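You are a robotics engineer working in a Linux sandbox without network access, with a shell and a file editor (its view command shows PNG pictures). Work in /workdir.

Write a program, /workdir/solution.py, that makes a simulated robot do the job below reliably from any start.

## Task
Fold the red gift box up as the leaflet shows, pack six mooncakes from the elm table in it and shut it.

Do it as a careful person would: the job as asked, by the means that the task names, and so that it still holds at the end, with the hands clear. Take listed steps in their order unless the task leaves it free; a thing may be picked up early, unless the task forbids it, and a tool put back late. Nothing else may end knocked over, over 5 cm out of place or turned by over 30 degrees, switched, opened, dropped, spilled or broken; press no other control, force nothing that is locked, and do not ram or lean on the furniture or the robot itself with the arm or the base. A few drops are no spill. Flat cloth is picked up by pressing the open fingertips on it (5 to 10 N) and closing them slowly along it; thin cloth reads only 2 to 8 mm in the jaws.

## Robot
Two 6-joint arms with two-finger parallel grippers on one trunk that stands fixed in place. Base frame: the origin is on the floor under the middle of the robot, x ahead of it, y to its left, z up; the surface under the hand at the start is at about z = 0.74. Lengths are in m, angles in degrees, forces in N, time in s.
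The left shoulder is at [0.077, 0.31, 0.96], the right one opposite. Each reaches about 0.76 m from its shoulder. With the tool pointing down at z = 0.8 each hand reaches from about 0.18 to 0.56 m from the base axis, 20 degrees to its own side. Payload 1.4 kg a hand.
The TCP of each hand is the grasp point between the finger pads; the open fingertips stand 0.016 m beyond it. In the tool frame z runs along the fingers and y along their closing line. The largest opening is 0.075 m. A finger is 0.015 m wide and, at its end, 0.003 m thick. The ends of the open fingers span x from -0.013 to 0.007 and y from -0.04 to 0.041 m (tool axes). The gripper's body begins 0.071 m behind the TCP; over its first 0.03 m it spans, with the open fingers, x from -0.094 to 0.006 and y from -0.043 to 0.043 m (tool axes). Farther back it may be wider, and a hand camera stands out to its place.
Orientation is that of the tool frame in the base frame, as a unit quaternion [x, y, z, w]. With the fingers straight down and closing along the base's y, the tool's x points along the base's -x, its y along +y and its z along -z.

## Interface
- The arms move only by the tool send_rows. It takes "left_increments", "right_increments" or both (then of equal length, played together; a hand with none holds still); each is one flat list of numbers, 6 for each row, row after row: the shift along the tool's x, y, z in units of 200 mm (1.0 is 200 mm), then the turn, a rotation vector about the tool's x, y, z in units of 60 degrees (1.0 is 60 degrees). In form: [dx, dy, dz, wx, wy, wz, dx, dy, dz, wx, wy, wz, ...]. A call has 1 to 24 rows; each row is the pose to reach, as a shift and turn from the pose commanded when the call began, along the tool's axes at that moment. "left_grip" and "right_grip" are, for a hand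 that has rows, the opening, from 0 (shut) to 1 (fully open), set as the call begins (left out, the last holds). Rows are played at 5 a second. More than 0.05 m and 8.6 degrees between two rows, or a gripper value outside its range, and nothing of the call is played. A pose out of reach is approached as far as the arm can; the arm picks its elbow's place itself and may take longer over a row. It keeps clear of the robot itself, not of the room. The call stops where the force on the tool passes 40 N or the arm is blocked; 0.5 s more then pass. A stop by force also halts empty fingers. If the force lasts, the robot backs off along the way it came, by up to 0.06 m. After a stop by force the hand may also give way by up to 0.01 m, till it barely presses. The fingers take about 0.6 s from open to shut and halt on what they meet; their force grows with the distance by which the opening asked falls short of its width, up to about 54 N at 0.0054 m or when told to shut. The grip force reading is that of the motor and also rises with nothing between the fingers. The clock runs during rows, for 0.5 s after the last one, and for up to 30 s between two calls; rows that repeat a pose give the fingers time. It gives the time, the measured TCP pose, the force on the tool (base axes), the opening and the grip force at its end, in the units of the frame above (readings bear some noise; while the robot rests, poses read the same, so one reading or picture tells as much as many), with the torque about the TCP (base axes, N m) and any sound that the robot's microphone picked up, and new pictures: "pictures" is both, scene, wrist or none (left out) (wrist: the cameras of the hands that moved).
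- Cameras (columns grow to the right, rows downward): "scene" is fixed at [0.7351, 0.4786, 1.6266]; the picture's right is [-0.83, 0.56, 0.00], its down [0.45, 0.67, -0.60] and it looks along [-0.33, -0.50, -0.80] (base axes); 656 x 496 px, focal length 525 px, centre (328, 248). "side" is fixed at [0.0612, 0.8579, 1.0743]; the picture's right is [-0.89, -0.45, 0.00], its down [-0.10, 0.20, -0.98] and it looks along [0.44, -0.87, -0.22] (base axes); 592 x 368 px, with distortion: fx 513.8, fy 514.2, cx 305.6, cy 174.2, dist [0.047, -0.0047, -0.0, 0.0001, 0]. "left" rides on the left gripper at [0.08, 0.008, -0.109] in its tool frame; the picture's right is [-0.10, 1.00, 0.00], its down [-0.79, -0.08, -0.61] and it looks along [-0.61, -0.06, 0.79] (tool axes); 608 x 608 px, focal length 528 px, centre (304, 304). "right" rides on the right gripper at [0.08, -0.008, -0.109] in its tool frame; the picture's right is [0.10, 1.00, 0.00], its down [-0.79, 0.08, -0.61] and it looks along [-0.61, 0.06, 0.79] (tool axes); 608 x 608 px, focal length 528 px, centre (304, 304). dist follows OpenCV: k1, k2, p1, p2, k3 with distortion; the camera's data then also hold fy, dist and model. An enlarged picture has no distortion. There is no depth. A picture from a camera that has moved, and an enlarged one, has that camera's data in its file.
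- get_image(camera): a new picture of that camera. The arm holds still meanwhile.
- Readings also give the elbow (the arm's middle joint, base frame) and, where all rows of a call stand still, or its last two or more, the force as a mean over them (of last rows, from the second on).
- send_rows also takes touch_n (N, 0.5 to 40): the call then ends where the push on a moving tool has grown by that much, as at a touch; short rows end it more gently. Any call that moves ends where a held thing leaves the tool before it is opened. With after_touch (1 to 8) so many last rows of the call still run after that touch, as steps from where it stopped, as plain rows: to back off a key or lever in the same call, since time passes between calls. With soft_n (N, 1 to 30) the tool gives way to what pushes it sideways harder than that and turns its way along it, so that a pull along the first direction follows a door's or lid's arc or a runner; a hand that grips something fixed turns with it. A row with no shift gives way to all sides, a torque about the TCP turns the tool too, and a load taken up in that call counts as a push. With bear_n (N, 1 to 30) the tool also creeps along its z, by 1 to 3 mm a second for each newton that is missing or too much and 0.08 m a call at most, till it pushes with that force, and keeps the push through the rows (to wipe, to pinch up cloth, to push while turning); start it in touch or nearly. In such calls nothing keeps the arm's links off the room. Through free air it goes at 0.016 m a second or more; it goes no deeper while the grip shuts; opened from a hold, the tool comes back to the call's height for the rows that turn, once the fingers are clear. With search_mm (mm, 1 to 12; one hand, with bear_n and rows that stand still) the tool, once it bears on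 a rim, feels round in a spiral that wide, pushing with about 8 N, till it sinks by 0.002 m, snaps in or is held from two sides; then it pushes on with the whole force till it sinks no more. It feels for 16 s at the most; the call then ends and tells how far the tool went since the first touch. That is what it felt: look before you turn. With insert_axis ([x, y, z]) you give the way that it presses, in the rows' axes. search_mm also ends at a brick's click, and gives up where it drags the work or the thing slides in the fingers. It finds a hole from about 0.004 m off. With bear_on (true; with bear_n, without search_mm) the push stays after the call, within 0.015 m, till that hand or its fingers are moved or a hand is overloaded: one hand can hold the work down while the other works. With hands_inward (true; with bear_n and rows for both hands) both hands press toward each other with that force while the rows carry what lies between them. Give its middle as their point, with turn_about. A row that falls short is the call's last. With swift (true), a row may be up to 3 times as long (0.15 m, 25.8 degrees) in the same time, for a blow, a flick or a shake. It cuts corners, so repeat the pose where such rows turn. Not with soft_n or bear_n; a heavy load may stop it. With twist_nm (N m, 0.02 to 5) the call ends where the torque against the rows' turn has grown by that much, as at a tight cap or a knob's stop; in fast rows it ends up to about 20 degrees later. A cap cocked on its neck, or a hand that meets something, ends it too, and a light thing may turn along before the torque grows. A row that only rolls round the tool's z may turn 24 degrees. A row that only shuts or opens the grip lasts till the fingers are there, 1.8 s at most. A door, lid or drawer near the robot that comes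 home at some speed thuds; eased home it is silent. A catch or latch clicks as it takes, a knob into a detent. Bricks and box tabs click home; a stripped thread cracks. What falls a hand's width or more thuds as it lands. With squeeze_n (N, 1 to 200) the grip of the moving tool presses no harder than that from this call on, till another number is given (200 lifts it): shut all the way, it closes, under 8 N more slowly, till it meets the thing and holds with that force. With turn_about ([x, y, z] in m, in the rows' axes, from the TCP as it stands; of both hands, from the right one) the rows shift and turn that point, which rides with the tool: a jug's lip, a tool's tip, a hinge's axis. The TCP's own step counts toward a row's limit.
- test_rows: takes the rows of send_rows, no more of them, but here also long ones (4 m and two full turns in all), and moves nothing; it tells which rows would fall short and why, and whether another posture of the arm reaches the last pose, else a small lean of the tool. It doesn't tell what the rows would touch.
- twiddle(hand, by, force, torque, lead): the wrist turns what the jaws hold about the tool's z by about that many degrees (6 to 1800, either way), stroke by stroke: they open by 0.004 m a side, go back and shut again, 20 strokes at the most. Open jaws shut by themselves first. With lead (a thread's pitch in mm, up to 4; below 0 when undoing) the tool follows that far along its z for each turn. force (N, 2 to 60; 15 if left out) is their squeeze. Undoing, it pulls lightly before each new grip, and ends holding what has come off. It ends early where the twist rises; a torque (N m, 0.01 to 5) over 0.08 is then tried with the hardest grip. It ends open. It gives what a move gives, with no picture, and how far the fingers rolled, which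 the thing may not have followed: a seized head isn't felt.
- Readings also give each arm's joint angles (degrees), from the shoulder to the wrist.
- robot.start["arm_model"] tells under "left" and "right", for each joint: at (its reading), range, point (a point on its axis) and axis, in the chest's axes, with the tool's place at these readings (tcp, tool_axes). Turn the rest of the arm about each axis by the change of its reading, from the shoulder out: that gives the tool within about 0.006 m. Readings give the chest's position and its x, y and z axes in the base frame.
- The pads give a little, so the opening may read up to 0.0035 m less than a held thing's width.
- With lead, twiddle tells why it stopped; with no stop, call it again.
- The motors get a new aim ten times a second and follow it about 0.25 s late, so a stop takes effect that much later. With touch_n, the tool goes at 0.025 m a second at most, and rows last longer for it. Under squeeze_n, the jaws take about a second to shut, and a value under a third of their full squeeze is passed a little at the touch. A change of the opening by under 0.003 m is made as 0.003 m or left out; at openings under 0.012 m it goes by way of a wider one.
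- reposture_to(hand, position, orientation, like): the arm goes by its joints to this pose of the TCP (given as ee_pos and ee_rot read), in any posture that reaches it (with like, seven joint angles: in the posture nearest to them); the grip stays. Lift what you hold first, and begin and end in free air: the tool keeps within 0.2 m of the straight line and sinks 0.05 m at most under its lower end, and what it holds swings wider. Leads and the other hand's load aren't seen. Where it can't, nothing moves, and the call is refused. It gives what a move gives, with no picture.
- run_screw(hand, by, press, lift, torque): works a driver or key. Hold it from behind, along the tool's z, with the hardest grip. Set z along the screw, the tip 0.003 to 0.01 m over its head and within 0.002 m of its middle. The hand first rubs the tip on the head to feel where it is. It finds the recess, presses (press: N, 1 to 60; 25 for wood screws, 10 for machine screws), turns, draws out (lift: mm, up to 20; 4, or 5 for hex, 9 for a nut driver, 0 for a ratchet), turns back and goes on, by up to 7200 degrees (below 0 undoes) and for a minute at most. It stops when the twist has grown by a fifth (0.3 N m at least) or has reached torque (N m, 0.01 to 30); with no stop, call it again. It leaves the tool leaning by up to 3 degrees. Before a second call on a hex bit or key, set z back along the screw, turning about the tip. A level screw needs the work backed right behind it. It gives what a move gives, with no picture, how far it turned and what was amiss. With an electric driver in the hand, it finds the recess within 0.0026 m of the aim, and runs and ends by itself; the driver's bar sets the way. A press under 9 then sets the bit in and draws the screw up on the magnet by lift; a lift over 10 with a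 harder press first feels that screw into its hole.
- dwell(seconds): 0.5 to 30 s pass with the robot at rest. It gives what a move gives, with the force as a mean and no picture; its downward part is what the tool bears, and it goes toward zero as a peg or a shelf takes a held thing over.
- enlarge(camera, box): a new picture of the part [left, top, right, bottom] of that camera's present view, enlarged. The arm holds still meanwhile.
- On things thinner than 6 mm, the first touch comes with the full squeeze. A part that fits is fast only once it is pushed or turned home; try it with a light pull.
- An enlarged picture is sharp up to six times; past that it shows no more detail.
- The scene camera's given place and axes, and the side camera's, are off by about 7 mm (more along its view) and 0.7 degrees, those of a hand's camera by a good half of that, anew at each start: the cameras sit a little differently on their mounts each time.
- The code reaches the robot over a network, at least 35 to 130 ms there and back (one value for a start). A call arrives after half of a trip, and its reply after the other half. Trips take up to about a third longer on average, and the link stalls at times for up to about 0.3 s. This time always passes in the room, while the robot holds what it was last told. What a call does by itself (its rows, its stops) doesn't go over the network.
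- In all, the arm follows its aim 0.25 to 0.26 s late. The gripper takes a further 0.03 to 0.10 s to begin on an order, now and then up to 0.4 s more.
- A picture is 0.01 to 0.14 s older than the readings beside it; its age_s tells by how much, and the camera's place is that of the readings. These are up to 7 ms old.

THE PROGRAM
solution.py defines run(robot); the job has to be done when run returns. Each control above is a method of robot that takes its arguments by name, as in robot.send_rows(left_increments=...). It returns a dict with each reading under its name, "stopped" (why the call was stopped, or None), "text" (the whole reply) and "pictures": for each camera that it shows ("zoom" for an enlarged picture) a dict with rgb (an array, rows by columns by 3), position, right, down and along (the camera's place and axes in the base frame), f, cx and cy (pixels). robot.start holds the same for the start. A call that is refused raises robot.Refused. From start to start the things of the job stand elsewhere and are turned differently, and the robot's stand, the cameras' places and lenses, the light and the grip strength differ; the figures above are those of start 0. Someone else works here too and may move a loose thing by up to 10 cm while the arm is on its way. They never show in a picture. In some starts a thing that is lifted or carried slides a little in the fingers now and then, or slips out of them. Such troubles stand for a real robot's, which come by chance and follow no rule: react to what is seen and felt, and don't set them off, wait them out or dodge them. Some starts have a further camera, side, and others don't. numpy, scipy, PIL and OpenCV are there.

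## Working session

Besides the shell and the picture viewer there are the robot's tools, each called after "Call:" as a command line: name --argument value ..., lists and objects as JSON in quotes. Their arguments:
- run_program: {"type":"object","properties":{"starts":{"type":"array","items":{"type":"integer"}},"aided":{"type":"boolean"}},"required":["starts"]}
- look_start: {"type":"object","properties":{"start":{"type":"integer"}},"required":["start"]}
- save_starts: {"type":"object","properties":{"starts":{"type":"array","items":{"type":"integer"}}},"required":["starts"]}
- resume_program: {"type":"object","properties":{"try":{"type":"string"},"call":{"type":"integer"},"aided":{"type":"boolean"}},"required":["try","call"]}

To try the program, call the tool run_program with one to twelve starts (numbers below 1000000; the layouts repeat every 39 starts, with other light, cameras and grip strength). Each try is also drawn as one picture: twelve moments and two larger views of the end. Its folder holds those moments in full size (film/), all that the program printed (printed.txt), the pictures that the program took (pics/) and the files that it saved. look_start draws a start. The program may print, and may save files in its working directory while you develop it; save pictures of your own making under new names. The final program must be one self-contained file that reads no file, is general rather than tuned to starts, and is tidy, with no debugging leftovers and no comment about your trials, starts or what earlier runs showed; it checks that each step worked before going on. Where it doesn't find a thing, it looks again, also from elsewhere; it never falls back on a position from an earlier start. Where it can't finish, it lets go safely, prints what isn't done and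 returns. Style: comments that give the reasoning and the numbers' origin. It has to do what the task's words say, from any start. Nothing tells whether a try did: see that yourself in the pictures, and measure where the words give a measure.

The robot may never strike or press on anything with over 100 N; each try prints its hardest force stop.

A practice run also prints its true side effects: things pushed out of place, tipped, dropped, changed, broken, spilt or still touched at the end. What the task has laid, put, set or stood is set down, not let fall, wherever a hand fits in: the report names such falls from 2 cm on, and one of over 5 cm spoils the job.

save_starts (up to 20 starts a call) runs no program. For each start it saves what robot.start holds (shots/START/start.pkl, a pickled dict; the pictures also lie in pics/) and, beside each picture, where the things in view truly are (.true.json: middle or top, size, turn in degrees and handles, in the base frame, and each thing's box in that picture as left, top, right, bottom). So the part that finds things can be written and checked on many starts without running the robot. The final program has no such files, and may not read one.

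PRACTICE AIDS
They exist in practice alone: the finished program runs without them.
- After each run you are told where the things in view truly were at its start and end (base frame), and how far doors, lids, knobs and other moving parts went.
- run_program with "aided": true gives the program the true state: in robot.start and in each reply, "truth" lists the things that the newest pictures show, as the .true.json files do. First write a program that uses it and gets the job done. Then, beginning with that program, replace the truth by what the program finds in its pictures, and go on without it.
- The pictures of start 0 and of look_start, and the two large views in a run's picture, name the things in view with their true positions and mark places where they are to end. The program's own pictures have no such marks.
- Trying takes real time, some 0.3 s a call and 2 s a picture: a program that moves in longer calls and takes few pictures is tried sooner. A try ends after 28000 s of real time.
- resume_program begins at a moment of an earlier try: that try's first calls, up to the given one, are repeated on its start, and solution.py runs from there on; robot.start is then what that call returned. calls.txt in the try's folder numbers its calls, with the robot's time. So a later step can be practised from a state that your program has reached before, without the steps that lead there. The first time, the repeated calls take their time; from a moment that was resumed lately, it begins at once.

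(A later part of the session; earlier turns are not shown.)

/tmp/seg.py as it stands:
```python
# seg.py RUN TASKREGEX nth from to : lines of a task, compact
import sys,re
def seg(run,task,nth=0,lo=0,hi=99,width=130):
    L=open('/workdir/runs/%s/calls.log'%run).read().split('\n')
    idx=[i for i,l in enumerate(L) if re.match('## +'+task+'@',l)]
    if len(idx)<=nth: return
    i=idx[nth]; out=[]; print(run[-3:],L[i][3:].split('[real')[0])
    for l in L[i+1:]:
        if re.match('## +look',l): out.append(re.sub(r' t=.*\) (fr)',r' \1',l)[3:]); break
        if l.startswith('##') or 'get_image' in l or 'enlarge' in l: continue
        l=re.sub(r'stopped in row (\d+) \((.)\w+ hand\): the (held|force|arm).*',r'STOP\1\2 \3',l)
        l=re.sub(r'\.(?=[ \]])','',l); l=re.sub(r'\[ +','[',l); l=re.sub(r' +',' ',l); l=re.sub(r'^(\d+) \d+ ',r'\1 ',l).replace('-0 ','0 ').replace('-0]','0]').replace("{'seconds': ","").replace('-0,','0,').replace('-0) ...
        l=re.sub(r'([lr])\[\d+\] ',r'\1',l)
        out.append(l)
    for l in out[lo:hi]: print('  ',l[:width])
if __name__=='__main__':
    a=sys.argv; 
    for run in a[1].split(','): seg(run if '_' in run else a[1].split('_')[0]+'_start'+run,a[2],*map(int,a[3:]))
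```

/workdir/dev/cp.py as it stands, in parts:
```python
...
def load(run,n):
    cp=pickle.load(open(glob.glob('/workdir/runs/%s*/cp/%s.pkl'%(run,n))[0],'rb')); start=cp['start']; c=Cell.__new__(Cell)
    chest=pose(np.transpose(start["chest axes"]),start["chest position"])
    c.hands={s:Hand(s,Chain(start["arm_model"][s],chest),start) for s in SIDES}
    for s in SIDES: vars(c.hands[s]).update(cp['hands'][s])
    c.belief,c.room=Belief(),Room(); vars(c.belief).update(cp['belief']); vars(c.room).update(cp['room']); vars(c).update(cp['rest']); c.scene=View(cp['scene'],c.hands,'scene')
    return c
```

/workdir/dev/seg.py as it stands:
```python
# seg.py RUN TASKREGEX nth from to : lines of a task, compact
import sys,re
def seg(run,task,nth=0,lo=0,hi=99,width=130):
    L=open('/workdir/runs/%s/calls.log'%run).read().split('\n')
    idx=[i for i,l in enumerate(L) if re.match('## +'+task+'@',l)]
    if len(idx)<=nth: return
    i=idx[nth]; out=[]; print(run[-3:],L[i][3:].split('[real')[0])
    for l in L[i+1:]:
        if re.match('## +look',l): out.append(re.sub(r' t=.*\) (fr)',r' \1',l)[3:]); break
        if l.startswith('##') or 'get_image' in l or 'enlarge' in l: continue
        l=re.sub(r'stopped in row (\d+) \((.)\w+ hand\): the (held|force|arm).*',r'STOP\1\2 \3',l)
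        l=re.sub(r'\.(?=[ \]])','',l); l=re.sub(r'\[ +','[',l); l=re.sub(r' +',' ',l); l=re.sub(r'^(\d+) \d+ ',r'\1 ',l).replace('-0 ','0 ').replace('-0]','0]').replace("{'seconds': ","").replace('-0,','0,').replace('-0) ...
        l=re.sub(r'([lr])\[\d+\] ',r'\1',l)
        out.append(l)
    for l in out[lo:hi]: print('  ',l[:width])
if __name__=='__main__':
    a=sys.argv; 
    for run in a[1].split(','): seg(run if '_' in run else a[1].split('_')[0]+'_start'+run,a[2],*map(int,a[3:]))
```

```bash
cd /workdir; grep -n -A6 "^c4@" runs/099_start94/out.txt runs/099_start95/out.txt | cut -c1-210 | head -40; python3 dev/seg.py 099_start94,95 c4 0 0 12 150; python3 dev/seg.py 099_start100 RollFront 0 14 40 130
```

```text
runs/099_start94/out.txt:61:c4@458 1.02 right (18, 180) (18, 225) [ 596. -346.]->[423.  82.] [real 1006 cpu 54]
runs/099_start94/out.txt-62-  TROUBLE@462 the right jaws don't hold what they should in ['do:2460', 'pinch:1227', 'check_grip:1232']
runs/099_start94/out.txt-63-  look@468 t=840 v3 0.8s B(0.419,0.060,172) fr89 ri82 in97 ba12 li14 fl70 sN89 sF89 feN90 feF90 beN87 beF85 wN85 wF86 | err(2,-0,0.5)   cakes 3+3
runs/099_start94/out.txt:64:c4@468 0.77 right (18, 195) (18, 225) [ 576. -254.]->[423.  82.] [real 1023 cpu 57]
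runs/099_start94/out.txt-65-  look@482 t=867 v3 0.9s B(0.420,0.060,172) fr89 ri82 in97 ba12 li14 fl70 sN89 sF89 feN90 feF90 beN87 beF85 wN85 wF86 | err(2,-0,0.6)   cakes 2+4
runs/099_start94/out.txt-66-c5@482 0.70 right (18, 210) (18, 210) [ 473. -348.]->[357.  35.] [real 1050 cpu 61]
runs/099_start94/out.txt-67-  look@496 t=895 v3 0.8s B(0.419,0.060,172) fr89 ri82 in97 ba12 li14 fl70 sN89 sF89 feN90 feF90 beN87 beF85 wN85 wF86 | err(2,-0,0.5)   cakes 1+5
runs/099_start94/out.txt-68-c6@496 0.78 right (18, 105) (18, 225) [ 364. -333.]->[365.  91.] [real 1075 cpu 64]
runs/099_start94/out.txt-69-  look@510 t=925 v3 0.9s B(0.419,0.060,172) fr89 ri82 in97 ba12 li14 fl70 sN89 sF89 feN90 feF90 beN87 beF85 wN85 wF86 | err(2,-0,0.5)   cakes 0+6
runs/099_start94/out.txt-70-ShutLid@510 0.51 left (35, -1) (55, 0, 1)  [real 1099 cpu 65]
--
runs/099_start95/out.txt:52:c4@405 1.02 right (18, 270) (18, 225) [292. -49.]->[423.  86.] [real 951 cpu 54]
runs/099_start95/out.txt-53-  TROUBLE@409 the right jaws don't hold what they should in ['do:2460', 'pinch:1227', 'check_grip:1232']
runs/099_start95/out.txt-54-  look@415 t=772 v3 1.3s B(0.408,0.065,171) fr89 ri80 in99 ba5 li8 fl70 sN88 sF89 feN90 feF90 beN87 beF87 wN85 wF86 | err(2,2,-0.0)   cakes 3+3
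runs/099_start95/out.txt:55:c4@415 0.77 right (18, 165) (18, 225) [ 482. -303.]->[412.  88.] [real 975 cpu 58]
runs/099_start95/out.txt-56-  look@429 t=799 v3 0.8s B(0.408,0.065,171) fr89 ri80 in99 ba5 li8 fl70 sN88 sF89 feN90 feF90 beN87 beF87 wN85 wF86 | err(2,2,-0.0)   cakes 2+4
runs/099_start95/out.txt-57-c5@429 0.77 right (18, 135) (18, 210) [ 410. -307.]->[345.  40.] [real 1000 cpu 61]
runs/099_start95/out.txt-58-  look@443 t=826 v3 0.9s B(0.408,0.065,171) fr89 ri80 in99 ba5 li8 fl70 sN88 sF89 feN90 feF90 beN87 beF87 wN85 wF86 | err(2,2,0.0)   cakes 1+5
runs/099_start95/out.txt-59-MoveCake@443 1.03 right (40, 210) (40, 240) [ 660. -162.]->[ 560. -212.] [real 1029 cpu 65]
runs/099_start95/out.txt-60-  look@455 t=848 v3 0.9s B(0.408,0.065,171) fr89 ri80 in99 ba5 li8 fl70 sN88 sF89 feN90 feF90 beN87 beF87 wN85 wF86 | err(2,2,0.0)   cakes 1+5
runs/099_start95/out.txt-61-c6@455 0.78 right (18, 195) (18, 225) [ 565. -209.]->[354.  97.] [real 1049 cpu 68]
t94 c4@458 1.02 right (18, 180) (18, 225) [ 596. -346.]->[423.  82.] 
   459 r[-214 376 95] w68 F[3 1 0] B(-2,0,-1) 
   461 r[-239 379 9] w68 F[6 -1 1] B(-2,0,-1) 
   462 r[-238 379 5] w0 F[0 0 0] B(-2,0,-1) 
   463 r[-242 378 6] w24 F[-1 0 1] B(-2,0,-1) 
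   464 r[-222 378 59] w24 F[2 0 -2] B(-2,0,-1) 
   465 r[113 327 243] w75 F[0 0 -1] B(-2,0,-1) 
     look@468 fr89 ri82 in97 ba12 li14 fl70 sN89 sF89 feN90 feF90 beN87 beF85 wN85 wF86 | err(2,-0,0.5)   cakes 3+3
t95 c4@405 1.02 right (18, 270) (18, 225) [292. -49.]->[423.  86.] 
   406 r[110 147 96] w68 F[1 0 1] B(-2,-3,-1) 
   408 r[109 128 10] w68 F[-1 -2 0] B(-2,-3,-1) ba1 li10 
   409 r[106 129 9] w3 F[1 1 0] B(10,-2,-2) wN89 li8 
   410 r[106 129 9] w24 F[1 1 1] B(10,-2,-1) wN85 
   411 r[107 148 65] w24 F[0 -2 -1] B(10,-2,-1) ba5 
   412 r[60 257 238] w75 F[0 0 0] B(10,-2,-1) 
     look@415 fr89 ri80 in99 ba5 li8 fl70 sN88 sF89 feN90 feF90 beN87 beF87 wN85 wF86 | err(2,2,-0.0)   cakes 3+3
100 RollFront@205 0.78 left (20, -1) (0.058, 42, 270, 0)  
   222 l[-2 -57 20] w32 F[0 -5 11] r[-1 60 3] w59 F[-2 -2 15] B(-9,0,0) feN92 feF92 
   223 l[0 -57 4] w32 F[0 -4 9] B(-9,0,0) in46 
   224 l[-3 -59 6] w31 F[-1 -1 -1] B(-11,-1,0) in48 fr88 feN90 feF90 STOP3l held
   225 l[0 -56 5] w31 F[-1 -4 6] r[-3 64 2] w59 F[0 -2 14] B(-9,0,0) 
   226 l[-1 -57 5] w31 F[-1 0 2] B(-10,1,0) 
   227 l[-2 -62 6] w25 F[1 1 0] B(-10,0,0) in65 ri92 STOP2l held
   228 l[-1 -61 5] w25 F[3 -3 2] r[-1 63 2] w60 F[-2 -2 16] B(-10,0,1) 
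   229 l[-2 -61 5] w25 F[-2 0 2] B(-10,0,1) 
   230 l[-2 -63 5] w21 F[0 -2 2] B(-10,0,1) in74 ri88 
   231 l[-2 -63 5] w21 F[0 -1 1] B(-10,0,1) 
   232 l[-2 -63 5] w21 F[0 -2 1] B(-10,0,1) 
   233 l[-2 -63 5] w21 F[-1 -1 1] B(-10,0,1) 
   234 l[-2 -63 5] w21 F[0 -1 2] B(-10,0,1) 
   235 l[-2 -65 6] w21 F[-1 1 0] B(-10,0,1) in75 
   236 l[-2 -66 7] w15 F[1 -1 0] B(-11,1,1 t1) in96 ri74 
   237 l[-2 -66 7] w15 F[0 0 0] B(-11,1,1 t1) 
   238 l[-2 -66 19] w15 F[-1 1 -4] B(-11,1,1 t5) in98 ba5 
   239 l[-2 -66 19] w14 F[-1 0 -3] B(-11,1,1 t5) 
   240 l[0 -66 17] w14 F[-2 2 -1] B(-10,1,1 t4) 
   241 l[4 -68 6] w14 F[-2 1 1] B(-8,1,1) in100 ri72 ba0 
   242 l[5 -68 4] w14 F[-4 1 8] B(-8,1,1) 
   243 l[6 -68 3] w14 F[-3 1 11] B(-8,1,1) 
   244 l[5 -66 5] w14 F[-1 0 1] B(-8,1,1) 
   245 l[3 -69 24] w26 F[-1 1 -1] B(-8,1,1) 
   246 l[17 -68 73] w26 F[-2 0 -1] B(-8,1,1) 
   247 l[3 -65 58] w0 F[1 0 0] B(-8,1,1) 
```

```bash
cd /workdir; grep -n "def over_wood" src/4_sight.py; sed -n '/^def over_wood/,$p' src/4_sight.py; cat /tmp/ck2.py; grep -n "cakes" runs/099_start95/out.txt | sed 's/B(.*|//' | cut -c1-110 | tail -22 | head -16
```

```text
471:def over_wood(free, warm, red):
def over_wood(free, warm, red):
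    """Warmth over that of the wood close by: the window's light makes parts of the table cooler."""
    wood = free & (red < RED / 2) & (warm > COOLEST)
    for _ in range(3):
        total, count = (cv2.GaussianBlur(np.float32(values * wood), (0, 0), 25 * MM / CELL) for values in (warm, 1))
        level = total / (count + 0.02)
        wood &= warm < level + 0.12
    return warm - level


def find_cakes(belief, view):
    """Cakes, and the cells where there is bare wood or card.

    A cake is warmer than the wood, and its warmth varies with its pattern. Seen aslant it is an
    oblong, but only the cells of its round base look like pastry both low down and high up. In the
    tray's shade warmth tells little, but there all that isn't red is cake.
    """
    (free, warm, red), (free_low, warm_low, red_low) = (from_above(belief, view, TABLE + h * CAKE_HEIGHT) for h in (0.85, 0.2))
    warm, warm_low, free = over_wood(free, warm, red), over_wood(free_low, warm_low, red_low), free & free_low
    tray = in_tray((CELLS - belief.box[:2, 3]) @ belief.box[:2, :2])
    plain = free & (np.maximum(red, red_low) < RED)
    pastry = plain & (np.minimum(warm, warm_low) > 0.1)
    # A sheen can make a cake's top as cool as the wood, so holes are closed.
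    pastry = plain & (tray | (disc_mean(disc_mean(pastry, 10 * MM) > 0.01, 10 * MM) > 0.99))
    inner, outer = disc_mean(pastry, 20 * MM), disc_mean(pastry, 40 * MM)
    mottled = disc_mean(abs(warm - cv2.GaussianBlur(warm, (0, 0), 3)) * pastry, 20 * MM)
    likeness = cv2.GaussianBlur(inner - 0.5 * outer, (0, 0), 1)
    peaks = ((likeness == ndimage.maximum_filter(likeness, 17)) & (inner > 0.72) & (inner - outer > 0.3)
             & (mottled > 0.045) & (disc_mean(free, 28 * MM) > 0.95))
    cakes, points = [], CELLS[pastry]
    for cake in CELLS[peaks]:
        for _ in range(3):
            cake = points[length(points - cake) < 28 * MM].mean(0)
        if all(length(cake - other) > 35 * MM for other in cakes):
            cakes.append(cake)
    bare = disc_mean(free & (~tray & (abs(warm) < 0.17) & (red < RED / 2) | (red > RED)), 16 * MM) > 0.85
    return [np.append(cake, TABLE + CAKE_HEIGHT) for cake in cakes], bare


def cell_of(point):
    return tuple(np.clip(np.rint((point[:2] - CELLS[0, 0]) / CELL).astype(int), 0, np.array(CELLS.shape[:2]) - 1))


def in_tray(points):
    return (abs(points[..., 0]) < 95 * MM) & (abs(points[..., 1]) < 72 * MM)


class Room:
    """The table's near edge, its right end (a wall stands there), the leaflet, and the cakes.

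    Loose cakes are kept in the base frame and packed ones in the box frame, by the middles of their tops.
    """

    NARROWEST = -0.43  # the right arm's foot needs so much room, so the wall is no nearer

    def __init__(self):
        self.edge, self.end, self.leaflet = 0.15, self.NARROWEST, np.array([[1.0, 0, TABLE]])
        self.loose, self.packed, self.vacated = [], [], []

    def all_cakes(self, box):
        return np.reshape(self.loose + [apply(box, cake) for cake in self.packed], (-1, 3))

    @contextlib.contextmanager
    def without(self, cakes):
        """For planning what follows once some cakes have been taken away."""
        kept, self.loose = self.loose, [cake for cake in self.loose if all(length(cake - it) > 0.02 for it in cakes)]
        try:
            yield
        finally:
            self.loose = kept

    def margin(self, centres):
        """For each pose of an arm, its margin from the wall with its sill and from the leaflet."""
        centres, radii = centres[:, COARSE], RADII[COARSE]
        wall = centres[..., 1] - self.end - 0.015 * (centres[..., 2] > 0.95)
        leaflet = cdist(centres.reshape(-1, 3), self.leaflet).min(1).reshape(wall.shape) - 0.005
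        return (np.minimum(wall, leaflet) - radii).min(1) / 0.02

    def survey(self, belief, views):
        """Nothing makes a cell look like the table but the table, so one picture's word is enough."""
        seen = table = np.zeros(CELLS.shape[:2], bool)
        for view in views:
            free, warm, _ = from_above(belief, view, TABLE)
            seen, table = seen | free, table | (free & (warm > -0.25))
        (x, y), (box_x, box_y) = np.moveaxis(CELLS, -1, 0), belief.box[:2, 3]

        def border(values, where, start):
            """Coming from a start on the table, the last value at which the table shows."""
            lines = np.unique(values[where & (values <= start)])[::-2]
            shown = np.array([table[line].sum() > 0.5 * seen[line].sum() > 5
                              for line in (where & (values == value) for value in lines)])
            return lines[ndimage.binary_opening(shown, np.ones(6))].min(initial=start)

        self.edge = border(x, abs(y - box_y) < 0.25, box_x)
        self.end = min(border(y, abs(x - self.edge - 0.15) < 0.12, box_y), self.NARROWEST)
        standing = disc_mean(seen & ~table & (x > self.edge + 0.25) & (y > self.end + 0.04), 14 * MM) > 0.9
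        standing = disc_mean(standing, 12 * MM) > 0.001
        # The leaflet leans back from its foot, and rises by less than 1.5 in 1.
        depth = np.cumsum(standing, 0) * CELL
        face = np.dstack([CELLS, TABLE + 1.5 * depth])[::5, ::7][(standing & (depth < 0.13))[::5, ::7]]
        self.leaflet = face if len(face) else self.leaflet

    @property
    def missing(self):
        return len(self.loose) + len(self.packed) < len(SPOTS)

    def free_spots(self):
        return [spot for spot in SPOTS if all(length(spot - cake) > 0.02 for cake in self.packed)]

    def notice(self, belief, view):
        """Cakes in a picture replace those known near them, unless seen at a low angle.

        A known cake is gone where its place is in plain sight and bare. What seems to lie behind
        a panel is the print on it.
        """
        (found, bare), eye, box = find_cakes(belief, view), belief.camera(view)[0][:3, 3], belief.box

        def from_sight(cake):
            return from_panels(belief.motions(), cake + np.outer(np.arange(0, 0.25, 0.006), unit(eye - cake))).min()

        def gone(cake):
            return bare[cell_of(cake)] and from_sight(cake) > 0.016

        def steep(cake):
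            return unit(eye - cake)[2] > 0.55

        found = [cake for cake in found if cake[0] > self.edge + 0.015 and self.end < cake[1] < 0.42
                 and from_sight(cake) > 0.002 and (steep(cake) or not in_tray(apply(inverse(box), cake)))]
        self.packed = [cake for cake in self.packed if not gone(apply(box, cake))]
        known, self.loose = [cake for cake in self.loose if not gone(cake)], []
        for cake in list(filter(steep, found)) + known + found:
            if length(self.all_cakes(box) - cake).min(initial=1) > 44 * MM:
                spots = [spot for spot in self.free_spots() if length(apply(box, spot) - cake) < 12 * MM]
                if spots and belief.locked:
                    self.packed += spots
                else:
                    self.loose.append(cake)
        if not self.free_spots():
            self.loose = []
import sys
_a=sys.argv; sys.argv=['x']
exec(open('/workdir/dev/replay.py').read().replace("if __name__=='__main__':","if False:"))
d,views,b0,b1,room=load(find(_a[1],_a[2])); imgs=[]
print(len(views),room.edge,np.round(room.loose,3)); print(np.round(views[0].raw['truth']['cakes'],3))
for v in views:
    x=b1.x.copy(),b1.P.copy(); b1.admit(v); b1.x,b1.P=x
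    f,bare=find_cakes(b1,v); print(v.raw['name'],np.round(f,3)[:,:2].tolist() if f else '')
    imgs.append(draw(b1,v,1,room))
sheet(imgs,'a.png',4,380)
21:  look@169 t=319 v3 0.8s  err(-0,2,0.7)   cakes 6+0
23:  look@185 t=353 v3 0.8s  err(-1,2,0.1)   cakes 6+0
25:  look@216 t=412 v3 1.5s  err(-1,2,0.2)  STALE? ri=50 in=21 VISION FAIL cakes 6+0
31:  look@255 t=477 v3 0.8s  err(0,3,-0.0)   cakes 6+0
33:  look@278 t=519 v3 1.4s  err(2,4,0.4)   cakes 6+0
35:  look@289 t=539 v3 1.2s  err(1,4,-0.1)   cakes 6+0
37:  look@307 t=574 v3 0.8s  err(1,4,-0.1) fl-5  cakes 6+0
39:  look@318 t=591 v3 1.2s  err(2,3,0.9)   cakes 6+0
41:  look@336 t=625 v3 1.1s  err(2,3,0.1)   cakes 6+0
43:  look@347 t=640 v3 1.2s  err(1,2,0.8)   cakes 6+0
45:  look@365 t=674 v3 1.3s  err(2,3,0.6)  STALE? ba=11 VISION FAIL cakes 7+0
47:  look@378 t=699 v3 0.8s  err(2,3,0.6)   cakes 6+1
49:  look@392 t=727 v3 0.8s  err(2,3,0.6)   cakes 5+2
51:  look@405 t=753 v3 1.2s  err(2,3,0.6)   cakes 4+3
54:  look@415 t=772 v3 1.3s  err(2,2,-0.0)   cakes 3+3
56:  look@429 t=799 v3 0.8s  err(2,2,-0.0)   cakes 2+4
```

```bash
cd /workdir; python3 /tmp/ck2.py 099_start95 365; ls runs/099_start94/pics | grep -E "^0?4[56]" | head; ls runs/099_start94/pics | wc -l; grep -n -i "mooncake" runs/099_start94/printed.txt | head -3
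```

```text
3 0.27000000000000013 [[ 0.29 -0.05  0.77]
 [ 0.41 -0.32  0.77]
 [ 0.48 -0.3   0.77]
 [ 0.66 -0.16  0.77]
 [ 0.4   0.34  0.77]
 [ 0.49  0.36  0.77]
 [ 0.6   0.34  0.77]]
[[ 0.49  0.36  0.75]
 [ 0.6   0.34  0.75]
 [ 0.4   0.34  0.75]
 [ 0.41 -0.31  0.75]
 [ 0.66 -0.17  0.75]
 [ 0.48 -0.3   0.75]]
scene [[0.409, -0.316], [0.482, -0.303], [0.659, -0.162]]
left [[0.292, -0.049], [0.655, -0.16]]
right [[0.482, 0.353], [0.596, 0.337]]
451_right.json
451_right.png
463_zoom.json
463_zoom.png
464_left.json
464_left.png
465_right.json
465_right.png
467_left.json
467_left.png
316
```

View /workdir/view/a.png

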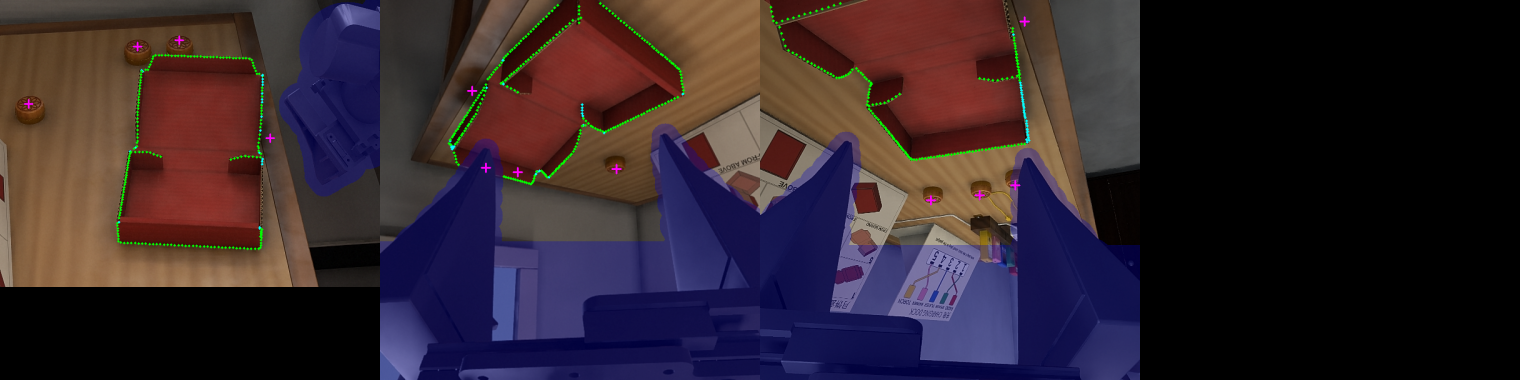

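```bash
cd /workdir; ls runs/099_start94/pics/*.png | xargs -n1 basename | awk -F_ '$1>=425 && $1<=475' | tr '\n' ' '; grep -n "^4[56][0-9] " runs/099_start94/calls.txt | tr '\n' ';'; python3 - <<'EOF'
import pickle,numpy as np,glob
for n in (458,468):
    d=pickle.load(open(glob.glob('/workdir/runs/099_start94/rec/%04d_look.pkl'%n)[0],'rb'))
    print(n,np.round(d['room']['loose'],3)[:,:2].tolist(),'true',[np.round(v['truth']['cakes'],3)[:,:2].tolist() for v in d['views']], d['room']['end'])
EOF
```

```text
433_zoom.png 434_left.png 435_right.png 437_left.png 444_zoom.png 445_left.png 446_right.png 448_left.png 451_right.png 463_zoom.png 464_left.png 465_right.png 467_left.png 472_left.png 450:450 811.6 s send_rows;451:451 811.7 s get_image;452:452 813.4 s send_rows;453:453 814.8 s send_rows;454:454 816.1 s send_rows;455:455 819.1 s send_rows;456:456 819.2 s enlarge;457:457 819.2 s get_image;458:458 819.3 s get_image;459:459 825.0 s send_rows;460:460 825.0 s get_image;461:461 827.7 s send_rows;462:462 834.3 s send_rows;463:463 835.5 s send_rows;464:464 836.8 s send_rows;465:465 839.8 s send_rows;466:466 839.9 s enlarge;467:467 839.9 s get_image;468:468 840.0 s get_image;469:469 845.3 s send_rows;458 [[0.364, -0.333], [0.473, -0.348], [0.596, -0.346]] true [[[0.477, 0.012], [0.482, 0.071], [0.418, 0.023], [0.365, -0.337], [0.473, -0.351], [0.597, -0.35]], [[0.477, 0.012], [0.482, 0.071], [0.418, 0.023], [0.365, -0.337], [0.473, -0.351], [0.597, -0.35]], [[0.477, 0.012], [0.482, 0.071], [0.418, 0.023], [0.365, -0.337], [0.473, -0.351], [0.597, -0.35]]] -0.47799999999999987
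468 [[0.364, -0.333], [0.473, -0.347], [0.576, -0.254]] true [[[0.477, 0.012], [0.482, 0.071], [0.418, 0.023], [0.365, -0.337], [0.473, -0.351], [0.577, -0.257]], [[0.477, 0.012], [0.482, 0.071], [0.418, 0.023], [0.365, -0.337], [0.473, -0.351], [0.577, -0.257]], [[0.477, 0.012], [0.482, 0.071], [0.418, 0.023], [0.365, -0.337], [0.473, -0.351], [0.577, -0.257]]] -0.47799999999999987
```

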